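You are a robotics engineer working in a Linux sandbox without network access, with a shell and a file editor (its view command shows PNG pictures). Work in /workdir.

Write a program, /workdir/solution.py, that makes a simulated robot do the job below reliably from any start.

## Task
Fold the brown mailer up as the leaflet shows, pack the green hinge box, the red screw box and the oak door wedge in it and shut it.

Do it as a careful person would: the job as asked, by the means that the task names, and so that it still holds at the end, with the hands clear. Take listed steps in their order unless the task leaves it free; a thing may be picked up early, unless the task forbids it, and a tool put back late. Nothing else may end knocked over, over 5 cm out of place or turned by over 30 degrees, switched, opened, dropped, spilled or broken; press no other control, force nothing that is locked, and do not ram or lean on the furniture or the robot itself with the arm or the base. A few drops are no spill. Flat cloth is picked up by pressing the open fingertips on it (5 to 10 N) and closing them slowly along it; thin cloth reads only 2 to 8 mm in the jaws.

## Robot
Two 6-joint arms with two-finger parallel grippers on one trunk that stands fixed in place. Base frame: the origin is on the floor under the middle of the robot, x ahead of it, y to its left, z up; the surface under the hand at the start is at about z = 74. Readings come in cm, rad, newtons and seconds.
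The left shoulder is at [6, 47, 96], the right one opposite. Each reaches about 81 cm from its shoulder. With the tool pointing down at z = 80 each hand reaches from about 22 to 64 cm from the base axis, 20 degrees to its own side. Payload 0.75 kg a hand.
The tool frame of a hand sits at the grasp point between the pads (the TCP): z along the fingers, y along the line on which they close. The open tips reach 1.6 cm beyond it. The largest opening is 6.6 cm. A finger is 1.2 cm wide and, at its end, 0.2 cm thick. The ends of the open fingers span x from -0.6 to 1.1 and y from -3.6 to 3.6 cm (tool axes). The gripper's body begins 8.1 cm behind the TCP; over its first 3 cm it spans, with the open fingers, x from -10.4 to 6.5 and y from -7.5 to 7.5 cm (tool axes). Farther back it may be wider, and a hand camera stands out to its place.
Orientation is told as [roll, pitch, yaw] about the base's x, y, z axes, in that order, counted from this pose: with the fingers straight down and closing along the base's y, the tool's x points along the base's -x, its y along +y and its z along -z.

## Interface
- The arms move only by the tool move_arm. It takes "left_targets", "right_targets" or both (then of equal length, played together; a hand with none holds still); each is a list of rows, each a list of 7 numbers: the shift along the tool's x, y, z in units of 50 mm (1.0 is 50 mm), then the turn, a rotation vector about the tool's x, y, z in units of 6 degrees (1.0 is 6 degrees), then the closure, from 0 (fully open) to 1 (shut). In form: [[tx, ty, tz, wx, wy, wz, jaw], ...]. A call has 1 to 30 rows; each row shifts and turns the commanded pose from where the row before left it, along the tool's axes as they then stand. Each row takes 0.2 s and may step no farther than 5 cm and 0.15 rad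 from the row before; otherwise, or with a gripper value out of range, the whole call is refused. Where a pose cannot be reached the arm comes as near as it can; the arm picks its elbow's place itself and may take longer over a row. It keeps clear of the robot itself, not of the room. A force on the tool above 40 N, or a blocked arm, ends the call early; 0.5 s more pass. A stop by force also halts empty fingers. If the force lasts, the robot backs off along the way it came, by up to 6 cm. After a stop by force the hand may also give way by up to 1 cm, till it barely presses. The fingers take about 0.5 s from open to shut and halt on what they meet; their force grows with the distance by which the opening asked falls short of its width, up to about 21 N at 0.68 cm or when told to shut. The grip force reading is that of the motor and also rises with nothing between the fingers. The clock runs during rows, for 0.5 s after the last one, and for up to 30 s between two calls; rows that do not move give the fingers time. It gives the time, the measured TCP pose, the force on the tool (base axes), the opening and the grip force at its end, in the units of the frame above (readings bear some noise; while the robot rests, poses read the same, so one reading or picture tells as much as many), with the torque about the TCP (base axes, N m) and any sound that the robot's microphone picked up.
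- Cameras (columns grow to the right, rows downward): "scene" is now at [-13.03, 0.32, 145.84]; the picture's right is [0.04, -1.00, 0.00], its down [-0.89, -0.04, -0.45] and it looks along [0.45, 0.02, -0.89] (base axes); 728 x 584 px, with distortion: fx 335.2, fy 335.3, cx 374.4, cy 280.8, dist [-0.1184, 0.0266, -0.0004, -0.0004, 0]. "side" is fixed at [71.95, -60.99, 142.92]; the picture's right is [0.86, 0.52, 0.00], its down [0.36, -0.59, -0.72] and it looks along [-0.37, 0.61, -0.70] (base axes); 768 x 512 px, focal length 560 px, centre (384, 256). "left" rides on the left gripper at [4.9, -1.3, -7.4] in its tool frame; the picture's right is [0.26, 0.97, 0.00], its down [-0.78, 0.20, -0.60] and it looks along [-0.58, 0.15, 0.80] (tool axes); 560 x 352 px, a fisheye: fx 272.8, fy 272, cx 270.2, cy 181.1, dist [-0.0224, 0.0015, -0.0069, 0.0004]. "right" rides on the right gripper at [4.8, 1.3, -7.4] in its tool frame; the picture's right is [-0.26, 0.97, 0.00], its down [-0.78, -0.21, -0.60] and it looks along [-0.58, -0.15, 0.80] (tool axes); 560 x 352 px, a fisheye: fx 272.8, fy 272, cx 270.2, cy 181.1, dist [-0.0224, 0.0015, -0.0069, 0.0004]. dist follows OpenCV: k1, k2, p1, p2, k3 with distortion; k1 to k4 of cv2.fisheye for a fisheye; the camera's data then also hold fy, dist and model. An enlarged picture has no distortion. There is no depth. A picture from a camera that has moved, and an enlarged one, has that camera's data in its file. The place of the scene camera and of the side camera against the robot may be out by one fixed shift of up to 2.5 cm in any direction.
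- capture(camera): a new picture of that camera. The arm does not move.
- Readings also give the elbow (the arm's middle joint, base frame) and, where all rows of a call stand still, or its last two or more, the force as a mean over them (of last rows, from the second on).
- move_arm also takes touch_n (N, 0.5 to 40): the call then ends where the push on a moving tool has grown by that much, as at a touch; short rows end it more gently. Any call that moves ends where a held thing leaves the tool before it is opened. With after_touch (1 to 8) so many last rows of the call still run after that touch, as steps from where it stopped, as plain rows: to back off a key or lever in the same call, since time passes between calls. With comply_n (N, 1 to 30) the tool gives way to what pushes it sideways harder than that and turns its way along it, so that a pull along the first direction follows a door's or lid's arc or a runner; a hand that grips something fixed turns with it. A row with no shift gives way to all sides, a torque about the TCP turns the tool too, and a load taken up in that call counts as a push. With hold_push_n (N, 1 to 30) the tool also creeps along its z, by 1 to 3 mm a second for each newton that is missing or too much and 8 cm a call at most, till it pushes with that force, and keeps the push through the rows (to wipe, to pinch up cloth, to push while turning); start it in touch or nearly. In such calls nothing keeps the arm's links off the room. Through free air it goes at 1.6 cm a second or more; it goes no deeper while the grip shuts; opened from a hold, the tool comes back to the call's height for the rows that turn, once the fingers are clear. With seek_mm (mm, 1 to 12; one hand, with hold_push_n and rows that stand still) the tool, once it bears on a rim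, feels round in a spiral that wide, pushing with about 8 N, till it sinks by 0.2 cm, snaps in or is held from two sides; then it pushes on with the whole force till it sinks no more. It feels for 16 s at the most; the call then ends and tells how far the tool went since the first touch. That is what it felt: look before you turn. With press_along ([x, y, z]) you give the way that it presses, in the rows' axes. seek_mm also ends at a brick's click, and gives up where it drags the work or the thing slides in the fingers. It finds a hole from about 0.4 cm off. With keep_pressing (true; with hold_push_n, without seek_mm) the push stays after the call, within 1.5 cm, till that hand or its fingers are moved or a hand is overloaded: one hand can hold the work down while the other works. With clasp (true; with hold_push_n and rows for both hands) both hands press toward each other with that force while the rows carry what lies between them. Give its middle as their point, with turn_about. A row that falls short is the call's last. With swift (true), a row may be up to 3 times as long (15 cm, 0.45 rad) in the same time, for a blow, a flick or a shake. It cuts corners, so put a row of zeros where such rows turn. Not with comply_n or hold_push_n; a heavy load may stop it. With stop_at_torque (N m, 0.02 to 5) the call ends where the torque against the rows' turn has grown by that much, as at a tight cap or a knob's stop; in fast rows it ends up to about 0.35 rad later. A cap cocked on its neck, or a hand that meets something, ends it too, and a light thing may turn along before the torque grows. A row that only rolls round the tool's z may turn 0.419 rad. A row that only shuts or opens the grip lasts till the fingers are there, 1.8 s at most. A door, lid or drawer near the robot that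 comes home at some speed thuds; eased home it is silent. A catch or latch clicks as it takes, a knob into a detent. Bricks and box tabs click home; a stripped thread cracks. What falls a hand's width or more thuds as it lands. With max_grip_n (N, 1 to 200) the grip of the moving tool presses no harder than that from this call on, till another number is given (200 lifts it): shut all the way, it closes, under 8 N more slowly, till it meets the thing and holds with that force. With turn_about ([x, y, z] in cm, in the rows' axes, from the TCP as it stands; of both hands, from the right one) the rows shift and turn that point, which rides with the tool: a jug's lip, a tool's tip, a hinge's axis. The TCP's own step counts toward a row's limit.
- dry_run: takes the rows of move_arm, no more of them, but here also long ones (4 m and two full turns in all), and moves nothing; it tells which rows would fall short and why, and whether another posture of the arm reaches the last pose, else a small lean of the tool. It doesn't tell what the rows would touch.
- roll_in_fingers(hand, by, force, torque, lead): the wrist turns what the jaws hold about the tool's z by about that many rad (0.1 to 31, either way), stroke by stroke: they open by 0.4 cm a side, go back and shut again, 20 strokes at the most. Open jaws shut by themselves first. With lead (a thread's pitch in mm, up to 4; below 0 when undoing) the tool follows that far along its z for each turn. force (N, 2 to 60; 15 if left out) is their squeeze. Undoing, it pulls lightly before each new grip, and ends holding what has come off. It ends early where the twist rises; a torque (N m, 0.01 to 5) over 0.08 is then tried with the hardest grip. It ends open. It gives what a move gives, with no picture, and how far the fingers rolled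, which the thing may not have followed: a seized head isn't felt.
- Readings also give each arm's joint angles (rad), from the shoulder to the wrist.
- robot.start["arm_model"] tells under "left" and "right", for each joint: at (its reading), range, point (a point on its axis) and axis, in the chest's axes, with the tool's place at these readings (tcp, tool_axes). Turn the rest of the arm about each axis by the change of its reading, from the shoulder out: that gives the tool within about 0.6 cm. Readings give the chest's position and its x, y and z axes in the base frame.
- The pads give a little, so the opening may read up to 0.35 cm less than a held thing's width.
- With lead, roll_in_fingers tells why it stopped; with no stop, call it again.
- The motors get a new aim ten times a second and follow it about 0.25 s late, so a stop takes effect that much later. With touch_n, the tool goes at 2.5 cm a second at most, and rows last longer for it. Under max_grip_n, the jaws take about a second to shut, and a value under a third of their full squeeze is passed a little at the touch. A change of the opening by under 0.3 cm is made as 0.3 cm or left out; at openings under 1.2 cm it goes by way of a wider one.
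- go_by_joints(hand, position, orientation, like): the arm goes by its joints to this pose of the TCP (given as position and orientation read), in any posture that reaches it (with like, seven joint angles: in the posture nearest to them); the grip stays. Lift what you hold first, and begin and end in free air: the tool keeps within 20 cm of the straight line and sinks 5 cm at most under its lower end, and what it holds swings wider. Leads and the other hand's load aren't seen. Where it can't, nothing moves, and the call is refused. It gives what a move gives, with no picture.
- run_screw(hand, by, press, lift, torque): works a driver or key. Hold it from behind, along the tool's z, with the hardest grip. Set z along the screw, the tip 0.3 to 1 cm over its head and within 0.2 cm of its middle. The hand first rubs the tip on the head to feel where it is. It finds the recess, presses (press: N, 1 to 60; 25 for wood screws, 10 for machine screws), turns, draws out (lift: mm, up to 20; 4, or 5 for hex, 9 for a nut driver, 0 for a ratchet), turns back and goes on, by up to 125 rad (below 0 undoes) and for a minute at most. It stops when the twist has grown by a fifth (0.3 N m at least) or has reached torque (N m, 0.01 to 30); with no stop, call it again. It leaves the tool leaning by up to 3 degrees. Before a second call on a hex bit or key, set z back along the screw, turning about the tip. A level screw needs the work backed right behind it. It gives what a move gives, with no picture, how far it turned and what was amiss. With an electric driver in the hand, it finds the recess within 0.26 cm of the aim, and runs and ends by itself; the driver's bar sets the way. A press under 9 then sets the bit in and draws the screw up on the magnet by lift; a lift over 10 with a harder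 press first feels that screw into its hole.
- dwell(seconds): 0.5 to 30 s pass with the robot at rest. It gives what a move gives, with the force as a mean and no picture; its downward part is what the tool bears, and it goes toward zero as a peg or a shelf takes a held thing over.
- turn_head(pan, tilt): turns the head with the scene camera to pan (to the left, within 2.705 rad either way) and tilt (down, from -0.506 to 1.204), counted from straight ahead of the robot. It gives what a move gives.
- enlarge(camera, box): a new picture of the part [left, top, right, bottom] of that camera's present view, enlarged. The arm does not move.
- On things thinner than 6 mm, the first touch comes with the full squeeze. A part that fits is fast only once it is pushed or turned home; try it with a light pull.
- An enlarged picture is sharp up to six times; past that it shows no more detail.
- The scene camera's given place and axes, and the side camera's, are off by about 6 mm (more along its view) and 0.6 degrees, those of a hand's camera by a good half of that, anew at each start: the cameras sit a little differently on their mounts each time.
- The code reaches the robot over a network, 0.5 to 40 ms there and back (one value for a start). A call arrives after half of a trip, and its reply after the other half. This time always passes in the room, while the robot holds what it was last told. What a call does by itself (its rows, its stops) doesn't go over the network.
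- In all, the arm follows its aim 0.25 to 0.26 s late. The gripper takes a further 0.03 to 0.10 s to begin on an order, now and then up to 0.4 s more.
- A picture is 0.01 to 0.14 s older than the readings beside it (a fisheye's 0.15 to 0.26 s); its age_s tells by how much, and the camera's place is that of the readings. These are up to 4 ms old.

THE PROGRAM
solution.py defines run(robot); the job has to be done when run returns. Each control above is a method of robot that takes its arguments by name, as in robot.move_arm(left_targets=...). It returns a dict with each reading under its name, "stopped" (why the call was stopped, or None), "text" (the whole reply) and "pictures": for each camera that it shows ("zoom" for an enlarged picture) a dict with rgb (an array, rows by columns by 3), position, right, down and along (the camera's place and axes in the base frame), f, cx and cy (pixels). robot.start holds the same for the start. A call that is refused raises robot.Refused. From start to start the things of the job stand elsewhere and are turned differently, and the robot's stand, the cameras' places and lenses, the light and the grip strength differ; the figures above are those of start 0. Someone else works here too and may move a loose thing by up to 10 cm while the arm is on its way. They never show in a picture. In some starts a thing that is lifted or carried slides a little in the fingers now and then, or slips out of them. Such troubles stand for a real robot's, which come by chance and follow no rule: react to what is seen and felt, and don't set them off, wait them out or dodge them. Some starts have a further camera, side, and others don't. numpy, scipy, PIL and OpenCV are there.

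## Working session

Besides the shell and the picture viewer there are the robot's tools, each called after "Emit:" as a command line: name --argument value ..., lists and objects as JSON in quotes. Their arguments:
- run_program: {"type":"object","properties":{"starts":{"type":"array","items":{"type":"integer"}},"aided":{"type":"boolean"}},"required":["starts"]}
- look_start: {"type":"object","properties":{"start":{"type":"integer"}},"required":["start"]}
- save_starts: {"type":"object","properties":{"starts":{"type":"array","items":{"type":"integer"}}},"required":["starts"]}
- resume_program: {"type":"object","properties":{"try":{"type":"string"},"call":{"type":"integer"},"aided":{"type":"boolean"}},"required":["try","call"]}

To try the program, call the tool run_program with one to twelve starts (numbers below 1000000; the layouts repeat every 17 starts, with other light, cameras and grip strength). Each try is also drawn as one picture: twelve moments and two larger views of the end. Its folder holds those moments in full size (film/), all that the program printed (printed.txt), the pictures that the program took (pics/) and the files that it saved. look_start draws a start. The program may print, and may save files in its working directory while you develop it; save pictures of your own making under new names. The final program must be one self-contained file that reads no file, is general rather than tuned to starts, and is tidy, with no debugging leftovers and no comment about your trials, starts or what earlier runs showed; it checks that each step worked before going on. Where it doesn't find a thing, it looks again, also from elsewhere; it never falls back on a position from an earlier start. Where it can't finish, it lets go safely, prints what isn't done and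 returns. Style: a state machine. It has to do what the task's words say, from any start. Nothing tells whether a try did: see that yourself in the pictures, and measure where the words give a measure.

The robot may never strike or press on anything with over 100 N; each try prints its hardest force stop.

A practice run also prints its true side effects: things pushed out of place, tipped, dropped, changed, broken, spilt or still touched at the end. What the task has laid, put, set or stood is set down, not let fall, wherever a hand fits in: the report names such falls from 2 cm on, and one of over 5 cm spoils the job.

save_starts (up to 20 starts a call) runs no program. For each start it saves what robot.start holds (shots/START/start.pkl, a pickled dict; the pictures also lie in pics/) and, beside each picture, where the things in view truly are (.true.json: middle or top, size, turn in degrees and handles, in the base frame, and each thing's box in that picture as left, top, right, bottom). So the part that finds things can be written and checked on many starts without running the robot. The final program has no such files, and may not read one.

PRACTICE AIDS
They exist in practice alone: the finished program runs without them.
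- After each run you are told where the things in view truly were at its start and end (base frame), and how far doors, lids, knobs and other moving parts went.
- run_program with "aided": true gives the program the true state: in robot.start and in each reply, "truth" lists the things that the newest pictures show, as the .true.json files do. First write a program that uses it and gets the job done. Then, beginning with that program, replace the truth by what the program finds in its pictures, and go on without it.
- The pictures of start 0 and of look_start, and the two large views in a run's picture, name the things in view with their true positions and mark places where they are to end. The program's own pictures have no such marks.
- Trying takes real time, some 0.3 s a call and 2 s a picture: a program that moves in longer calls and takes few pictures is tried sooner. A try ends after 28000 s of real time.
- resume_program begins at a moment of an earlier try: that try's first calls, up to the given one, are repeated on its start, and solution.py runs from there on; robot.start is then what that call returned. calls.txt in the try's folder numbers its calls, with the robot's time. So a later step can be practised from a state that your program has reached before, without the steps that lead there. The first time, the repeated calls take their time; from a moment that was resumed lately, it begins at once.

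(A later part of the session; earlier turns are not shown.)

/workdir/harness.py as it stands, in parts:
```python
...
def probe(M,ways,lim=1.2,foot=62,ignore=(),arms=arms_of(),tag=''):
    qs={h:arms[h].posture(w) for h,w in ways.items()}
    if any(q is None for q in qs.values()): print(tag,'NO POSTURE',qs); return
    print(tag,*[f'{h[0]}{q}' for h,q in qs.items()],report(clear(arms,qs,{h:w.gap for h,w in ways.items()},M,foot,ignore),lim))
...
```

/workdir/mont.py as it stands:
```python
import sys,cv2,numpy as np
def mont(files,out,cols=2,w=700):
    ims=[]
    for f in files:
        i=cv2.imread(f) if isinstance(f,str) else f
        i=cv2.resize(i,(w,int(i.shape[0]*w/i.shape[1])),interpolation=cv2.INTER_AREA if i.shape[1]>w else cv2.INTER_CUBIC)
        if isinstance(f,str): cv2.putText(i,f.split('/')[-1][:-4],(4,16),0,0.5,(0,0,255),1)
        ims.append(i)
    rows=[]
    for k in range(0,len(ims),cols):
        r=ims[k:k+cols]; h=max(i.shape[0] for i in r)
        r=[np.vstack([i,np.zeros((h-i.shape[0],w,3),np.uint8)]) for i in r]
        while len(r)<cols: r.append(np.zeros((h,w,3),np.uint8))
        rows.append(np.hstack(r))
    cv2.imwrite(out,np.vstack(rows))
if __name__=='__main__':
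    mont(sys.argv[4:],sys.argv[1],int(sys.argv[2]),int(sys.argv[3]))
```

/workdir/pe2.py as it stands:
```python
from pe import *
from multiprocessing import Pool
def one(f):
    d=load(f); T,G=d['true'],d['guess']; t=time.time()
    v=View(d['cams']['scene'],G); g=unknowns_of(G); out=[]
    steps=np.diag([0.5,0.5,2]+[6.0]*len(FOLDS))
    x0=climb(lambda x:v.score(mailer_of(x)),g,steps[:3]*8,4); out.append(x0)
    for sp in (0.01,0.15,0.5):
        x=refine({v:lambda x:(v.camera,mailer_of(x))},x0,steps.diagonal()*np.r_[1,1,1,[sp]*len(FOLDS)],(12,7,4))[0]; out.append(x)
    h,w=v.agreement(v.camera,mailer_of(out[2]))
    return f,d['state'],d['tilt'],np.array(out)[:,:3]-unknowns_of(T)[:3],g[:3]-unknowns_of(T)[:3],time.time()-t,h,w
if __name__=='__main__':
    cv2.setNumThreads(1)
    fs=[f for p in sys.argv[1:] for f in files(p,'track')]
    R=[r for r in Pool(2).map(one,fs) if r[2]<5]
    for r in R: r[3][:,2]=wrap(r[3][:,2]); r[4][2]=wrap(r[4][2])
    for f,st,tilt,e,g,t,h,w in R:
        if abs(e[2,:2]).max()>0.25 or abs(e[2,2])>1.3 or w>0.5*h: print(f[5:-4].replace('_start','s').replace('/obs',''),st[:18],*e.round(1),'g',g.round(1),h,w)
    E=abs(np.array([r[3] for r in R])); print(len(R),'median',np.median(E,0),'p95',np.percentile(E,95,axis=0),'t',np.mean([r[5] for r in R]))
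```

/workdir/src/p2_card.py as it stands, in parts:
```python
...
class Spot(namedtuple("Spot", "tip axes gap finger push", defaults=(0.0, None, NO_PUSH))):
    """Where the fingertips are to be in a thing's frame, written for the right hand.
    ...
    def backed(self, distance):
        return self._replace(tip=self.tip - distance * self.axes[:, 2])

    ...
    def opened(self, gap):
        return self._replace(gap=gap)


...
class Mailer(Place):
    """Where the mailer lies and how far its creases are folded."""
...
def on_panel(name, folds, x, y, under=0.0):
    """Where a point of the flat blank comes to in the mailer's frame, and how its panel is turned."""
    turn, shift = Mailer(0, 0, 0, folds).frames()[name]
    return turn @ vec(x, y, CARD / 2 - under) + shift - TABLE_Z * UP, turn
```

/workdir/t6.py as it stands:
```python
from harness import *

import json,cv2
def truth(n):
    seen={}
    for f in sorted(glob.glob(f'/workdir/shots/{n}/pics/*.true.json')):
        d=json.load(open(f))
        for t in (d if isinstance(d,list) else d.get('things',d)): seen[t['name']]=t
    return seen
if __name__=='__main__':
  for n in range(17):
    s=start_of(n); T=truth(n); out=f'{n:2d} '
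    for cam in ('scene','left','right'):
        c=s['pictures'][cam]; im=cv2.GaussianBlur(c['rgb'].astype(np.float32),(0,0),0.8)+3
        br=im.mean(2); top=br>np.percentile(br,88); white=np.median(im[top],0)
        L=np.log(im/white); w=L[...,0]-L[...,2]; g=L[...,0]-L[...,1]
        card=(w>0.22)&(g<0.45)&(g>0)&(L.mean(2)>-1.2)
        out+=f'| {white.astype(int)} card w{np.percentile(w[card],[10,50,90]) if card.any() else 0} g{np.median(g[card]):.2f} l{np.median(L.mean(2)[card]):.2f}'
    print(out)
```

Emit:
resume_program --try "073_start1" --call 465 --aided true

```text
start 1: the program ran to its end; ended at 872 s after 80 calls; force stops 1, the hardest at 42 N; side effects: hp mailer right side is still touched; hp mailer right inner is still touched; hp mailer left inner is still touched; picture: runs/074_start1/film.png
truly, at the start (base frame, cm): brown mailer middle [50.9, -0.6, 74.1], turned 88.0 degrees; green hinge box middle [43.8, 22.9, 74.9], turned -96.0 degrees; brown mailer inside top [50.5, -0.6, 74.3], turned 88.0 degrees; red screw box middle [30.9, -27.8, 74.9], turned -154.0 degrees; oak door wedge middle [52.3, -35.0, 74.9], turned 153.0 degrees; brown mailer right lid wing middle [33.7, 10.7, 74.1], turned to 0.0 degrees (shut 90.0, open 0.0); brown mailer right back ear middle [42.5, 11.4, 74.1], turned to 0.0 degrees (shut 90.0, open 0.0); brown mailer lid middle [33.4, -0.1, 74.1], turned to -0.0 degrees (shut 90.0, open 0.0); brown mailer tuck flap middle [25.2, 0.1, 74.1], turned to -0.0 degrees (shut 90.0, open 0.0); brown mailer back wall middle [42.1, -0.4, 74.1], turned to -0.0 degrees (shut 90.0, open 0.0); brown mailer right outer wall middle [51.2, 12.1, 74.1], turned to -0.0 degrees (shut 90.0, open 0.0);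 brown mailer left inner wall middle [50.3, -20.3, 74.1], turned to 0.0 degrees (shut 90.0, open 0.0); brown mailer right wall top middle [51.3, 15.6, 74.1], turned to 0.0 degrees (shut 90.0, open 0.0); brown mailer left wall top middle [50.4, -16.8, 74.1], turned to 0.0 degrees (shut 90.0, open 0.0); brown mailer right inner wall middle [51.4, 19.0, 74.1], turned to 0.0 degrees (shut 90.0, open 0.0); brown mailer left back ear middle [41.9, -12.1, 74.1], turned to 0.0 degrees (shut 90.0, open 0.0)
truly, at the end (base frame, cm): brown mailer middle [39.3, -0.1, 74.1], turned -90.0 degrees; green hinge box middle [44.4, 41.5, 74.9], turned 0.0 degrees; brown mailer inside top [39.7, -0.1, 74.3], turned -90.0 degrees; red screw box middle [30.1, -41.8, 74.9], turned 180.0 degrees; oak door wedge middle [53.0, -41.9, 74.9], turned 178.0 degrees; brown mailer right inner wall middle [39.3, -7.7, 78.2], turned to 102.4 degrees (shut 90.0, open 0.0); brown mailer left wall top middle [39.3, 9.1, 80.7], turned to 34.1 degrees (shut 90.0, open 0.0); brown mailer right outer wall middle [39.3, -9.8, 77.3], turned to 89.0 degrees (shut 90.0, open 0.0); brown mailer right wall top middle [39.3, -9.5, 80.7], turned to 47.9 degrees (shut 90.0, open 0.0); brown mailer left inner wall middle [39.3, 6.2, 79.4], turned to 85.0 degrees (shut 90.0, open 0.0); brown mailer right front ear middle [35.9, -9.4, 77.3], turned to 89.4 degrees (shut 90.0, open 0.0); brown mailer left outer wall middle [39.3, 9.4, 77.3], turned to 91.6 degrees (shut 90.0, open 0.0); brown mailer right back ear middle [43.2, -9.4, 77.7], turned to 89.3 degrees (shut 90.0, open 0.0); brown mailer left front ear middle [35.7, 8.1, 77.3], turned to 114.8 degrees (shut 90.0, open 0.0); brown mailer left back ear middle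 [43.2, 8.9, 77.6], turned to 96.0 degrees (shut 90.0, open 0.0); brown mailer left lid wing middle [46.3, 9.3, 86.2], turned to 65.2 degrees (shut 90.0, open 0.0)
truly, parts that move: brown mailer right lid wing turns from 90 (shut) to 0 (open) degrees: 0 at the start, -1.2 to 0.7 on the way, -1.2 at the end; brown mailer right back ear turns from 90 (shut) to 0 (open) degrees: 0 at the start, -20.3 to 153.2 on the way, 89.3 at the end; brown mailer lid turns from 90 (shut) to 0 (open) degrees: -0 at the start, -43.9 to 7.3 on the way, -5.1 at the end; brown mailer tuck flap turns from 90 (shut) to 0 (open) degrees: -0 at the start, -0.7 to 0.6 on the way, -0.7 at the end; brown mailer back wall turns from 90 (shut) to 0 (open) degrees: -0 at the start, -0.1 to 149.8 on the way, 88.9 at the end; brown mailer right outer wall turns from 90 (shut) to 0 (open) degrees: -0 at the start, -0.1 to 92.2 on the way, 89 at the end; brown mailer left inner wall turns from 90 (shut) to 0 (open) degrees: 0 at the start, 0 to 85 on the way, 85 at the end; brown mailer right wall top turns from 90 (shut) to 0 (open) degrees: 0 at the start, -0.2 to 54.3 on the way, 47.9 at the end
 74.1] -91 t0
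   * 489 stopped in row 3 (left hand): the force on the tool passed its limit at 42 N (the readings
roll_sides: stopped in row 3 (left hand): the force on the tool passed its limit at 42 N (the readings are from after the stop); the commanded pose is now the measured one
   * 491 stopped in row 4 (right hand): the held thing left the tool; the commanded pose is now the
[25] @465 roll_sides t792: B=76 lid=-15 F=85 lO=52 lI=24 rO=52 rI=37 lFE=88 lBE=92 lW=53 rFE=86 rBE=91 rW=-1 TK=-2 rT=27 lT=32 |[39.6, 0.5, 0] -90 t0
[26] @499 square_walls t850: B=89 lid=-5 F=87 lO=52 lI=24 rO=51 rI=37 lFE=88 lBE=92 lW=54 rFE=86 rBE=91 rW=-1 TK=2 rT=27 lT=32 |[39.6, 0.5, 0] -90 t0
4 524 B~89 F~87 lBE=92 lFE=94 lI=15 lO=52 lT=32 lW=53 lid~-5 rBE=88 rFE=86 rI=48 rO=52 rT=27 |[39.2, 0.4, 74.1] -90 t0 || B~89 F~87 lBE=92 lFE=94 lI=15 lO=52 lT=32 lW=53 lid~-5 rBE=88 rFE=86 rI=48 rO=52 rT=27 |[39.2, 0.4, 74.1] -90 t0
8 527 B~89 F~87 lBE=92 lFE=94 lI=11 lO=74 lT=30 lW=95 lid~-5 rI=48 rT=27 |[39.4, -1.5, 74.1] -90 t0 || B~89 F~87 lBE=92 lFE=94 lI=11 lO=74 lT=30 lW=95 lid~-5 rI=48 rT=27 |[39.4, -1.5, 74.1] -90 t0
10 530 B~89 F~87 lBE=92 lFE=94 lI=18 lO=76 lT=45 lW=127 lid~-5 rBE=92 rI=48 rT=28 |[39.4, -1.2, 74.1] -90 t0 || B~89 F~87 lBE=92 lFE=94 lI=18 lO=76 lT=45 lW=127 lid~-5 rBE=92 rI=48 rT=28 |[39.4, -1.2, 74.1] -90 t0
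12 533 B~89 F~87 lBE=92 lFE=94 lI=30 lO=83 lT=61 lW=65 lid~-5 rI=60 rT=35 |[39.0, -0.1, 74.1] -90 t0 || B~89 F~87 lBE=92 lFE=94 lI=30 lO=83 lT=61 lW=65 lid~-5 rI=60 rT=35 |[39.0, -0.1, 74.1] -90 t0
14 536 B~89 F~87 lBE=100 lFE=94 lI=41 lO=86 lT=62 lW=65 lid~-5 rI=76 rO=87 rT=44 |[39.0, 0.0, 74.1] -90 t0 || B~89 F~87 lBE=100 lFE=94 lI=41 lO=86 lT=62 lW=65 lid~-5 rI=76 rO=87 rT=44 |[39.0, 0.0, 74.1] -90 t0
16 539 B~89 F~87 lBE=107 lFE=94 lI=60 lT=49 lW=65 lid~-5 rI=86 rO=88 rT=49 |[39.0, 0.0, 74.1] -90 t0 || B~89 F~87 lBE=107 lFE=94 lI=60 lT=49 lW=65 lid~-5 rI=86 rO=88 rT=49 |[39.0, 0.0, 74.1] -90 t0
18 542 B~89 F~87 lBE=106 lFE=119 lI=74 lO=92 lT=40 lW=65 lid~-5 rI=92 rO=88 rT=50 |[39.0, 0.0, 74.1] -90 t0 || B~89 F~87 lBE=106 lFE=119 lI=74 lO=92 lT=40 lW=65 lid~-5 rI=93 rO=88 rT=50 |[39.0, 0.0, 74.1] -90 t0
21 545 B~89 F~87 lBE=96 lFE=115 lI=85 lO=92 lT=34 lW=65 lid~-5 rI=102 rT=48 |[39.3, -0.1, 74.1] -90 t0 || B~89 F~87 lBE=96 lFE=115 lI=85 lO=92 lT=34 lW=65 lid~-5 rI=102 rT=48 |[39.3, -0.1, 74.1] -90 t0
[27] @519 roll_sides t872: B=89 lid=-5 F=87 lO=52 lI=24 rO=51 rI=37 lFE=88 lBE=92 lW=54 rFE=86 rBE=91 rW=-1 TK=2 rT=48 lT=34 |[39.6, 0.5, 0] -90 t0
```

```bash
cd /workdir; head -9 runs/074_start1/printed.txt | cut -c1-200; head -9 runs/074_start1/moves.txt | cut -c1-140; ls runs/074_start1/pics | tr '\n' ' '; python3 mont.py v/a.png 3 600 $(ls runs/074_start1/pics/*side.png | sed -n '3,8p')
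```

```text
4 470 B~88 F~87 lBE=92 lFE=88 lI=18 lO=62 lW=24 lid~-8 rFE=86 rI=15 rO=66 |[40.6, 0.8, 74.2] -90 t0 || B~88 F~87 lBE=92 lFE=88 lI=18 lO=62 lW=24 lid~-8 rFE=86 rI=15 rO=66 |[40.6, 0.8, 74.2] -90 t0
8 473 B~88 F~87 lBE=92 lI=7 lO=84 lT=-3 lW=71 lid~-8 rBE=92 rFE=99 rI=34 rT=17 |[40.9, -1.1, 74.2] -90 t0 || B~88 F~87 lBE=92 lI=7 lO=84 lT=-3 lW=72 lid~-8 rBE=92 rFE=99 rI=34 rT=17 |[40.9, -1.1, 74.1
10 476 B~88 F~87 lBE=92 lFE=97 lI=5 lW=88 lid~-8 rBE=95 rFE=110 rI=40 rO=92 rT=28 |[40.9, -0.7, 74.1] -90 t0 || B~88 F~87 lBE=92 lFE=97 lI=5 lW=88 lid~-8 rBE=95 rFE=110 rI=40 rO=92 rT=28 |[40.9, -0.7,
12 479 B~88 F~87 lBE=99 lFE=127 lI=4 lO=93 lW=94 lid~-8 rBE=98 rFE=122 rI=45 rO=92 rT=40 |[41.0, -0.6, 74.1] -90 t0 || B~88 F~87 lBE=99 lFE=127 lI=4 lO=93 lW=94 lid~-8 rBE=98 rFE=122 rI=45 rO=92 rT=40
14 482 B~88 F~87 lBE=104 lFE=148 lO=94 lW=93 lid~-8 rBE=101 rFE=121 rI=55 rO=92 rT=54 |[41.0, -0.6, 74.1] -91 t0 || B~88 F~87 lBE=104 lFE=148 lO=94 lW=93 lid~-8 rBE=101 rFE=121 rI=55 rO=92 rT=54 |[41.
16 485 B~88 F~87 lBE=105 lFE=158 lI=3 lO=94 lT=7 lW=104 lid~-8 rBE=100 rFE=120 rI=58 rO=92 rT=53 |[41.0, -0.6, 74.1] -91 t0 || B~88 F~87 lBE=105 lFE=158 lI=3 lO=94 lT=7 lW=104 lid~-8 rBE=100 rFE=120 r
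18 488 B~88 F~87 lBE=110 lFE=162 lI=11 lO=94 lT=64 lW=53 lid~-8 rBE=98 rFE=117 rI=67 rO=92 rT=48 |[41.0, -0.7, 74.1] -91 t0 || B~88 F~87 lBE=110 lFE=162 lI=11 lO=94 lT=64 lW=53 lid~-8 rBE=98 rFE=117 r
   * 489 stopped in row 3 (left hand): the force on the tool passed its limit at 42 N (the readings
roll_sides: stopped in row 3 (left hand): the force on the tool passed its limit at 42 N (the readings are from after the stop); the commanded pose is now the measured one
[25] roll_sides @465
    468 l[13.61  0.67  9.41]<[13.52  0.    9.21] F[ 2. -1. -2.] w6.49 r[12.92  0.28  9.35]<[13.52  0.    9.21] F[ 2. -0. -3.] w6.49 B~88 F~8
    471 l[10.8   0.5   9.25]<[8.19 0.   9.61] F[ 6. -3.  2.] w5.30 r[6.37 0.45 9.51]<[8.19 0.   9.61] F[ 8. -4.  5.] w5.37 B~88 F~87 lBE=92 
    474 l[9.74 0.36 8.3 ]<[7.23 0.   8.73] F[ 6. -0. -1.] w4.76 r[6.13 0.49 8.31]<[7.23 0.   8.73] F[ 6. -1.  0.] w4.59 B~88 F~87 lBE=92 lFE
    477 l[9.68 0.6  7.4 ]<[6.74 0.   7.8 ] F[10. -4.  4.] w3.88 r[6.06 0.42 7.34]<[6.74 0.   7.8 ] F[ 6. -1.  2.] w3.91 B~88 F~87 lBE=99 lFE
    480 l[9.5  0.61 7.15]<[6.61 0.   6.94] F[13. -8. 18.] w3.40 r[6.32 0.51 6.09]<[6.61 0.   6.94] F[ 8. -3.  9.] w3.26 B~88 F~87 lBE=104 lF
    483 l[9.33 0.61 7.34]<[6.5  0.   6.22] F[10. -5. 21.] w3.37 r[6.39 0.53 6.18]<[6.5  0.   6.22] F[ 7. -1. 15.] w3.13 B~88 F~87 lBE=105 lF
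    486 l[8.85 0.68 7.16]<[6.48 0.   5.42] F[ 14. -11.  32.] w3.33 r[5.99 0.66 5.96]<[6.48 0.   5.42] F[ 16. -10.  26.] w3.43 B~88 F~87 lBE=
    489 l[9.02 1.   7.41]<[6.71 0.   3.98] F[-0.  2.  4.] w2.86 r[6.21 0.58 5.91]<[6.71 0.   3.98] F[ 3. -2.  5.] w3.20 B~88 F~87 lBE=103 lF
516_zoom.json 516_zoom.png 518_zoom.json 518_zoom.png 521_scene.json 521_scene.png 522_side.json 522_side.png 524_scene.json 524_scene.png 525_side.json 525_side.png 527_scene.json 527_scene.png 528_side.json 528_side.png 530_scene.json 530_scene.png 531_side.json 531_side.png 533_scene.json 533_scene.png 534_side.json 534_side.png 536_scene.json 536_scene.png 537_side.json 537_side.png 539_scene.json 539_scene.png 540_side.json 540_side.png 549_left.json 549_left.png 550_right.json 550_right.png 551_zoom.json 551_zoom.png 553_zoom.json 553_zoom.png 557_zoom.json 557_zoom.png 570_left.json 570_left.png 571_right.json 571_right.png 572_zoom.json 572_zoom.png 574_zoom.json 574_zoom.png 576_scene.json 576_scene.png 577_side.json 577_side.png 579_scene.json 579_scene.png 580_side.json 580_side.png 582_scene.json 582_scene.png 583_side.json 583_side.png 585_scene.json 585_scene.png 586_side.json 586_side.png 588_scene.json 588_scene.png 589_side.json 589_side.png 591_scene.json 591_scene.png 592_side.json 592_side.png 594_scene.json 594_scene.png 595_side.json 595_side.png 597_scene.json 597_scene.png 598_side.json 598_side.png 
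```

View /workdir/v/a.png

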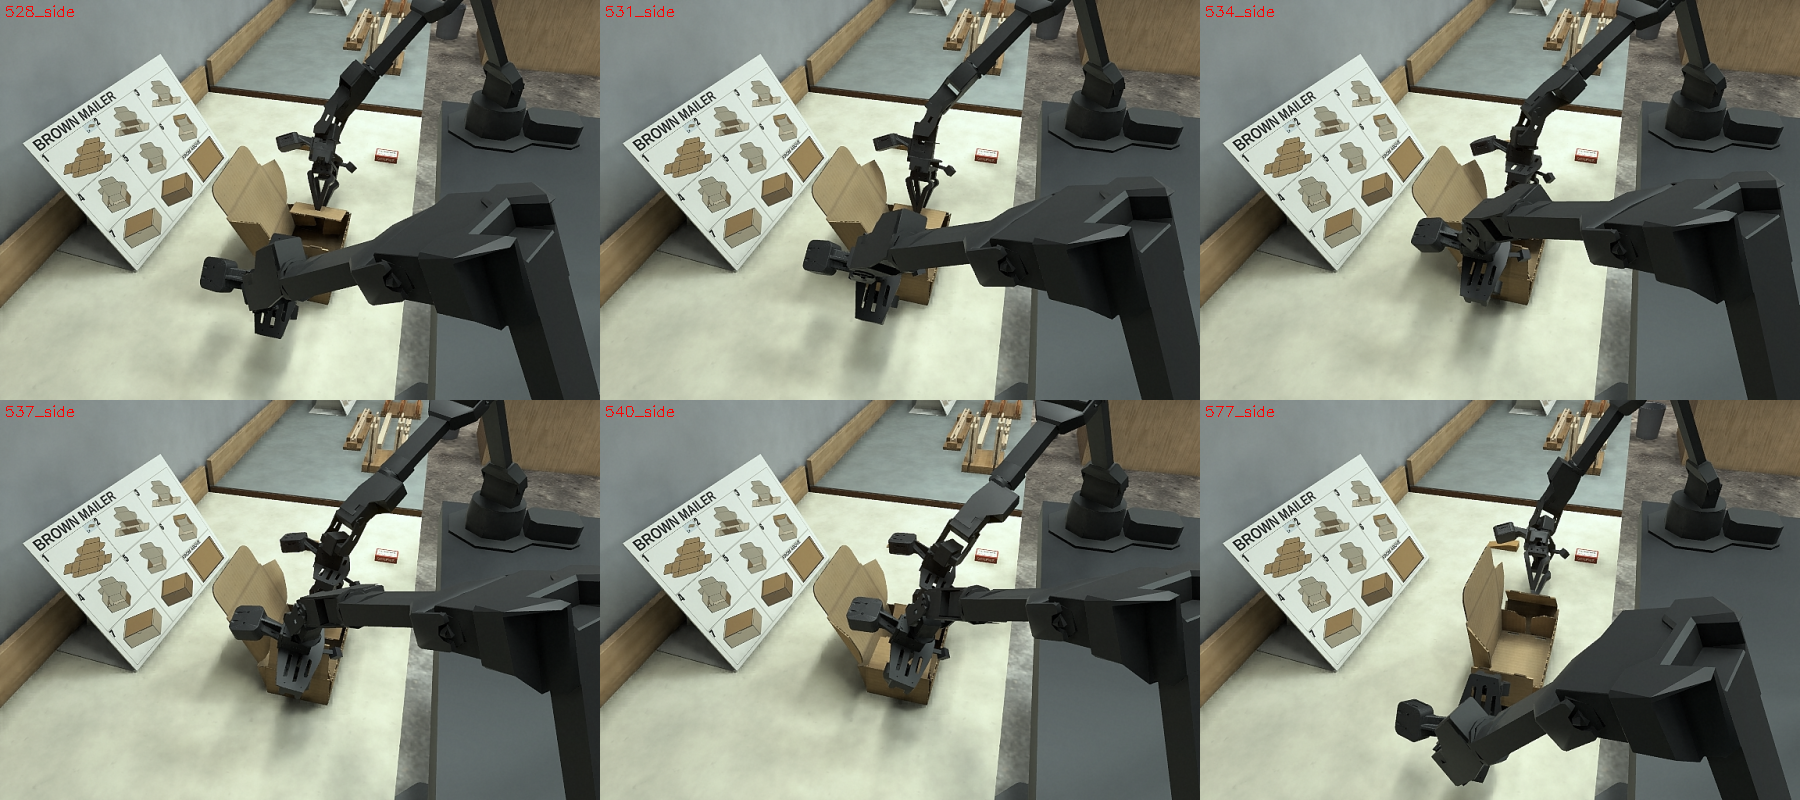

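```bash
cd /workdir; export OMP_NUM_THREADS=1; cat dry.py; cat > t27.py <<'E'
from harness import *
def at(angle,wing):
    tip, turn = on_panel("right lid wing", {"back wall": angle, "right lid wing": wing}, 10.9, 15.9)
    return Spot(tip, turn @ aim(180 + angle / 5.6, 0, -90))
for x in (31.5,34.5):
    for a,w in ((110,5),(110,-10),(110,-22),(90,-10),(75,-5),(65,-5),(55,-5),(55,22)):
        M=Mailer(x,0,-90,{'back wall':a,'left lid wing':w})
        probe(M,{'left':M.way(at(a,w),'left'),'right':M.way(Spot(vec(-1, -3.3, CARD), aim(90, 66), 4),'right')},lim=2,ignore=('left lid wing',),tag=f'{x} {a} {w}')
        if a<70: probe(M,{'left':M.way(at(a,w).opened(5).backed(7),'left')},lim=2,tag='   back')
E
python3 t27.py
```

```text
"""Kinematic dry run of the states: python3 dry.py [dx dy dyaw] """
from harness import *
import time,traceback
from t6 import truth
class R: pass
def make(n=6,dev=(0,0,0),foot=62):
    r=R(); r.start=start_of(n); job=Job(r); job.worst={}; job.rows=0; job.Q={h:[] for h in HANDS}
    def play(b,paths,**kw):
        N=max(map(len,paths.values())); job.rows+=N+2.5
        for k in sorted(set(range(0,N,2))|{N-1}):
            qs={h:paths[h][min(k,len(paths[h])-1)][0] if h in paths else b.arms[h].q for h in HANDS}
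            gs={h:paths[h][min(k,len(paths[h])-1)][1] if h in paths else b.arms[h].gap for h in HANDS}
            for h in paths: job.Q[h].append(qs[h])
            for h in paths:
                a=b.arms[h]; push=paths[h][min(k,len(paths[h])-1)][2]; qc=qs[h]+a.chain(qs[h])[2][:3].T@push/100/JOINT_STIFFNESS+JOINT_SLACK*np.sign(a.chain(qs[h])[2][:3].T@push)
                for key,v in clear(b.arms,{h:qc},gs,None,foot).items():
                    if key[1]=='deck': job.worst[key]=min(job.worst.get(key,9),v)
            for key,v in clear(b.arms,qs,gs,None,foot).items(): job.worst[key]=min(job.worst.get(key,9),v)
        for h,p in paths.items(): a=b.arms[h]; a.q,a.gap,a.push=p[-1]; a.q_read=a.q; a.width=max(a.gap,job.w)
    job.w=0.2; Body.play=play; job.body.clicks=4
    def dwell(b,s): job.rows+=5*s
    Body.dwell=dwell; Sight.track=Sight.inspect=lambda s,m:m
    def land(b,spots,frame=None): b.move({h:[s] for h,s in spots.items()},frame=frame); return spots
    Bench.land=land; job.sight.arm_errors={}
    T=truth(n); m=T['brown mailer']; job.room.mailer=Mailer(*m['centre'][:2],m['yaw']); job.room.leaflet_x=foot
    job.first_place=Place(np.clip(foot-30.5,31.5,37)+dev[0],dev[1],-90+dev[2]); job.work_place=Place(39.5+dev[0],dev[1],-90+dev[2]); S.SQUARE=-90+dev[2]
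    job.items={i:Place(*T[i.name]['centre'][:2],T[i.name]['yaw']) for i in ITEMS}
    Job.find_items=lambda j:j.stand_aside(); Sight.hand=lambda s,h:None
    class TV:
        def __init__(s,*a): s.x=s.y=0
        def find(s,item,region): job.w=item.size[1]; return job.items[item]
    S.TopView=TV
    job.stand_aside(); return job
def go(job,quiet=False):
    while st:=job.next_state():
        name=st[0].__name__,*st[1:]; job.tries[name]+=1; job.worst={}; job.rows=0; job.Q={h:[] for h in HANDS}; t=time.time(); job.w=0.2; msg=''
        if job.tries[name]>3: break
        try: st[0](*st[1:]); job.inspect()
        except Trouble as e: msg='TROUBLE '+str(e)+' '+str([f.lineno for f in traceback.extract_tb(e.__traceback__) if 'p9' in f.filename])
        if name[0]=='set_aside': job.items[st[1]]=Place(*job.arms[LEFT if job.items[st[1]].y>0 else RIGHT].pose()[0][:1],43*np.sign(job.items[st[1]].y),0)
        Q=np.array(job.Q[LEFT]+job.Q[RIGHT]); rp=report(job.worst,0.6)
        if len(Q) and (msg or rp or not quiet): print(' '.join(getattr(a,'name',a if isinstance(a,str) else '') for a in name),'%.0fs cpu%.1f'%(job.rows/5,time.time()-t),'q4min %.2f'%Q[:,4].min(),rp,msg)
        if msg: print(msg); break
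if __name__=='__main__':
    a=list(map(float,sys.argv[1:])); go(make(int(a[0]) if a else 6,a[1:4] or (0,0,0)),len(a)>1)
31.5 110 5 l[ 0.6   0.53  2.35  2.29  1.1  -0.16] r[ 1.3   0.82  1.4  -0.53  0.88  1.63] r.d405/TK=-0.1 r.d405/lid=0.1 r.cube/deck=0.9
31.5 110 -10 l[0.51 0.52 2.17 1.83 1.03 0.09] r[ 1.3   0.82  1.4  -0.53  0.88  1.63] r.d405/TK=-0.1 r.d405/lid=0.1 r.cube/deck=0.9
31.5 110 -22 l[0.48 0.55 2.   1.5  1.07 0.3 ] r[ 1.3   0.82  1.4  -0.53  0.88  1.63] r.d405/TK=-0.1 r.d405/lid=0.1 r.cube/deck=0.9
31.5 90 -10 l[0.42 0.66 1.94 1.63 1.21 0.56] r[ 1.3   0.82  1.4  -0.53  0.88  1.63] r.cube/deck=0.9
31.5 75 -5 l[0.39 0.74 1.86 1.68 1.27 0.81] r[ 1.3   0.82  1.4  -0.53  0.88  1.63] r.cube/deck=0.9 l.d405/table=1.8
31.5 65 -5 l[0.37 0.83 1.76 1.67 1.34 1.  ] r[ 1.3   0.82  1.4  -0.53  0.88  1.63] l.d405/table=0.7 r.cube/deck=0.9
   back l[0.2  0.78 1.81 1.52 1.43 1.  ] l.d405/table=1.8
31.5 55 -5 l[0.35 0.91 1.66 1.68 1.4  1.18] r[ 1.3   0.82  1.4  -0.53  0.88  1.63] l.d405/table=-0.3 r.cube/deck=0.9
   back l[0.19 0.88 1.7  1.54 1.48 1.17] l.d405/table=0.4
31.5 55 22 l[0.48 0.61 2.05 2.05 0.94 1.06] r[ 1.3   0.82  1.4  -0.53  0.88  1.63] r.cube/deck=0.9
   back l[0.32 0.47 2.22 1.91 1.01 1.06] 
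34.5 110 5 l[ 0.54  0.56  2.25  2.21  1.07 -0.09] r[ 1.24  0.84  1.35 -0.52  0.88  1.57] r.d405/TK=-0.1 r.d405/lid=0.1
34.5 110 -10 l[0.47 0.57 2.07 1.75 1.03 0.17] r[ 1.24  0.84  1.35 -0.52  0.88  1.57] r.d405/TK=-0.1 r.d405/lid=0.1
34.5 110 -22 l[0.45 0.6  1.88 1.44 1.1  0.37] r[ 1.24  0.84  1.35 -0.52  0.88  1.57] r.d405/TK=-0.1 r.d405/lid=0.1
34.5 90 -10 l[0.39 0.71 1.82 1.58 1.22 0.64] r[ 1.24  0.84  1.35 -0.52  0.88  1.57] 
34.5 75 -5 l[0.36 0.79 1.73 1.63 1.28 0.89] r[ 1.24  0.84  1.35 -0.52  0.88  1.57] l.d405/table=1.8
34.5 65 -5 l[0.34 0.88 1.62 1.63 1.35 1.08] r[ 1.24  0.84  1.35 -0.52  0.88  1.57] l.d405/table=0.7
   back l[0.19 0.84 1.67 1.5  1.44 1.08] l.d405/table=1.8
34.5 55 -5 l[0.33 0.97 1.52 1.64 1.4  1.27] r[ 1.24  0.84  1.35 -0.52  0.88  1.57] l.d405/table=-0.3
   back l[0.18 0.94 1.56 1.52 1.49 1.26] l.d405/table=0.4
34.5 55 22 l[0.44 0.65 1.94 1.97 0.93 1.14] r[ 1.24  0.84  1.35 -0.52  0.88  1.57] 
   back l[0.3  0.52 2.1  1.84 1.01 1.14] 
```

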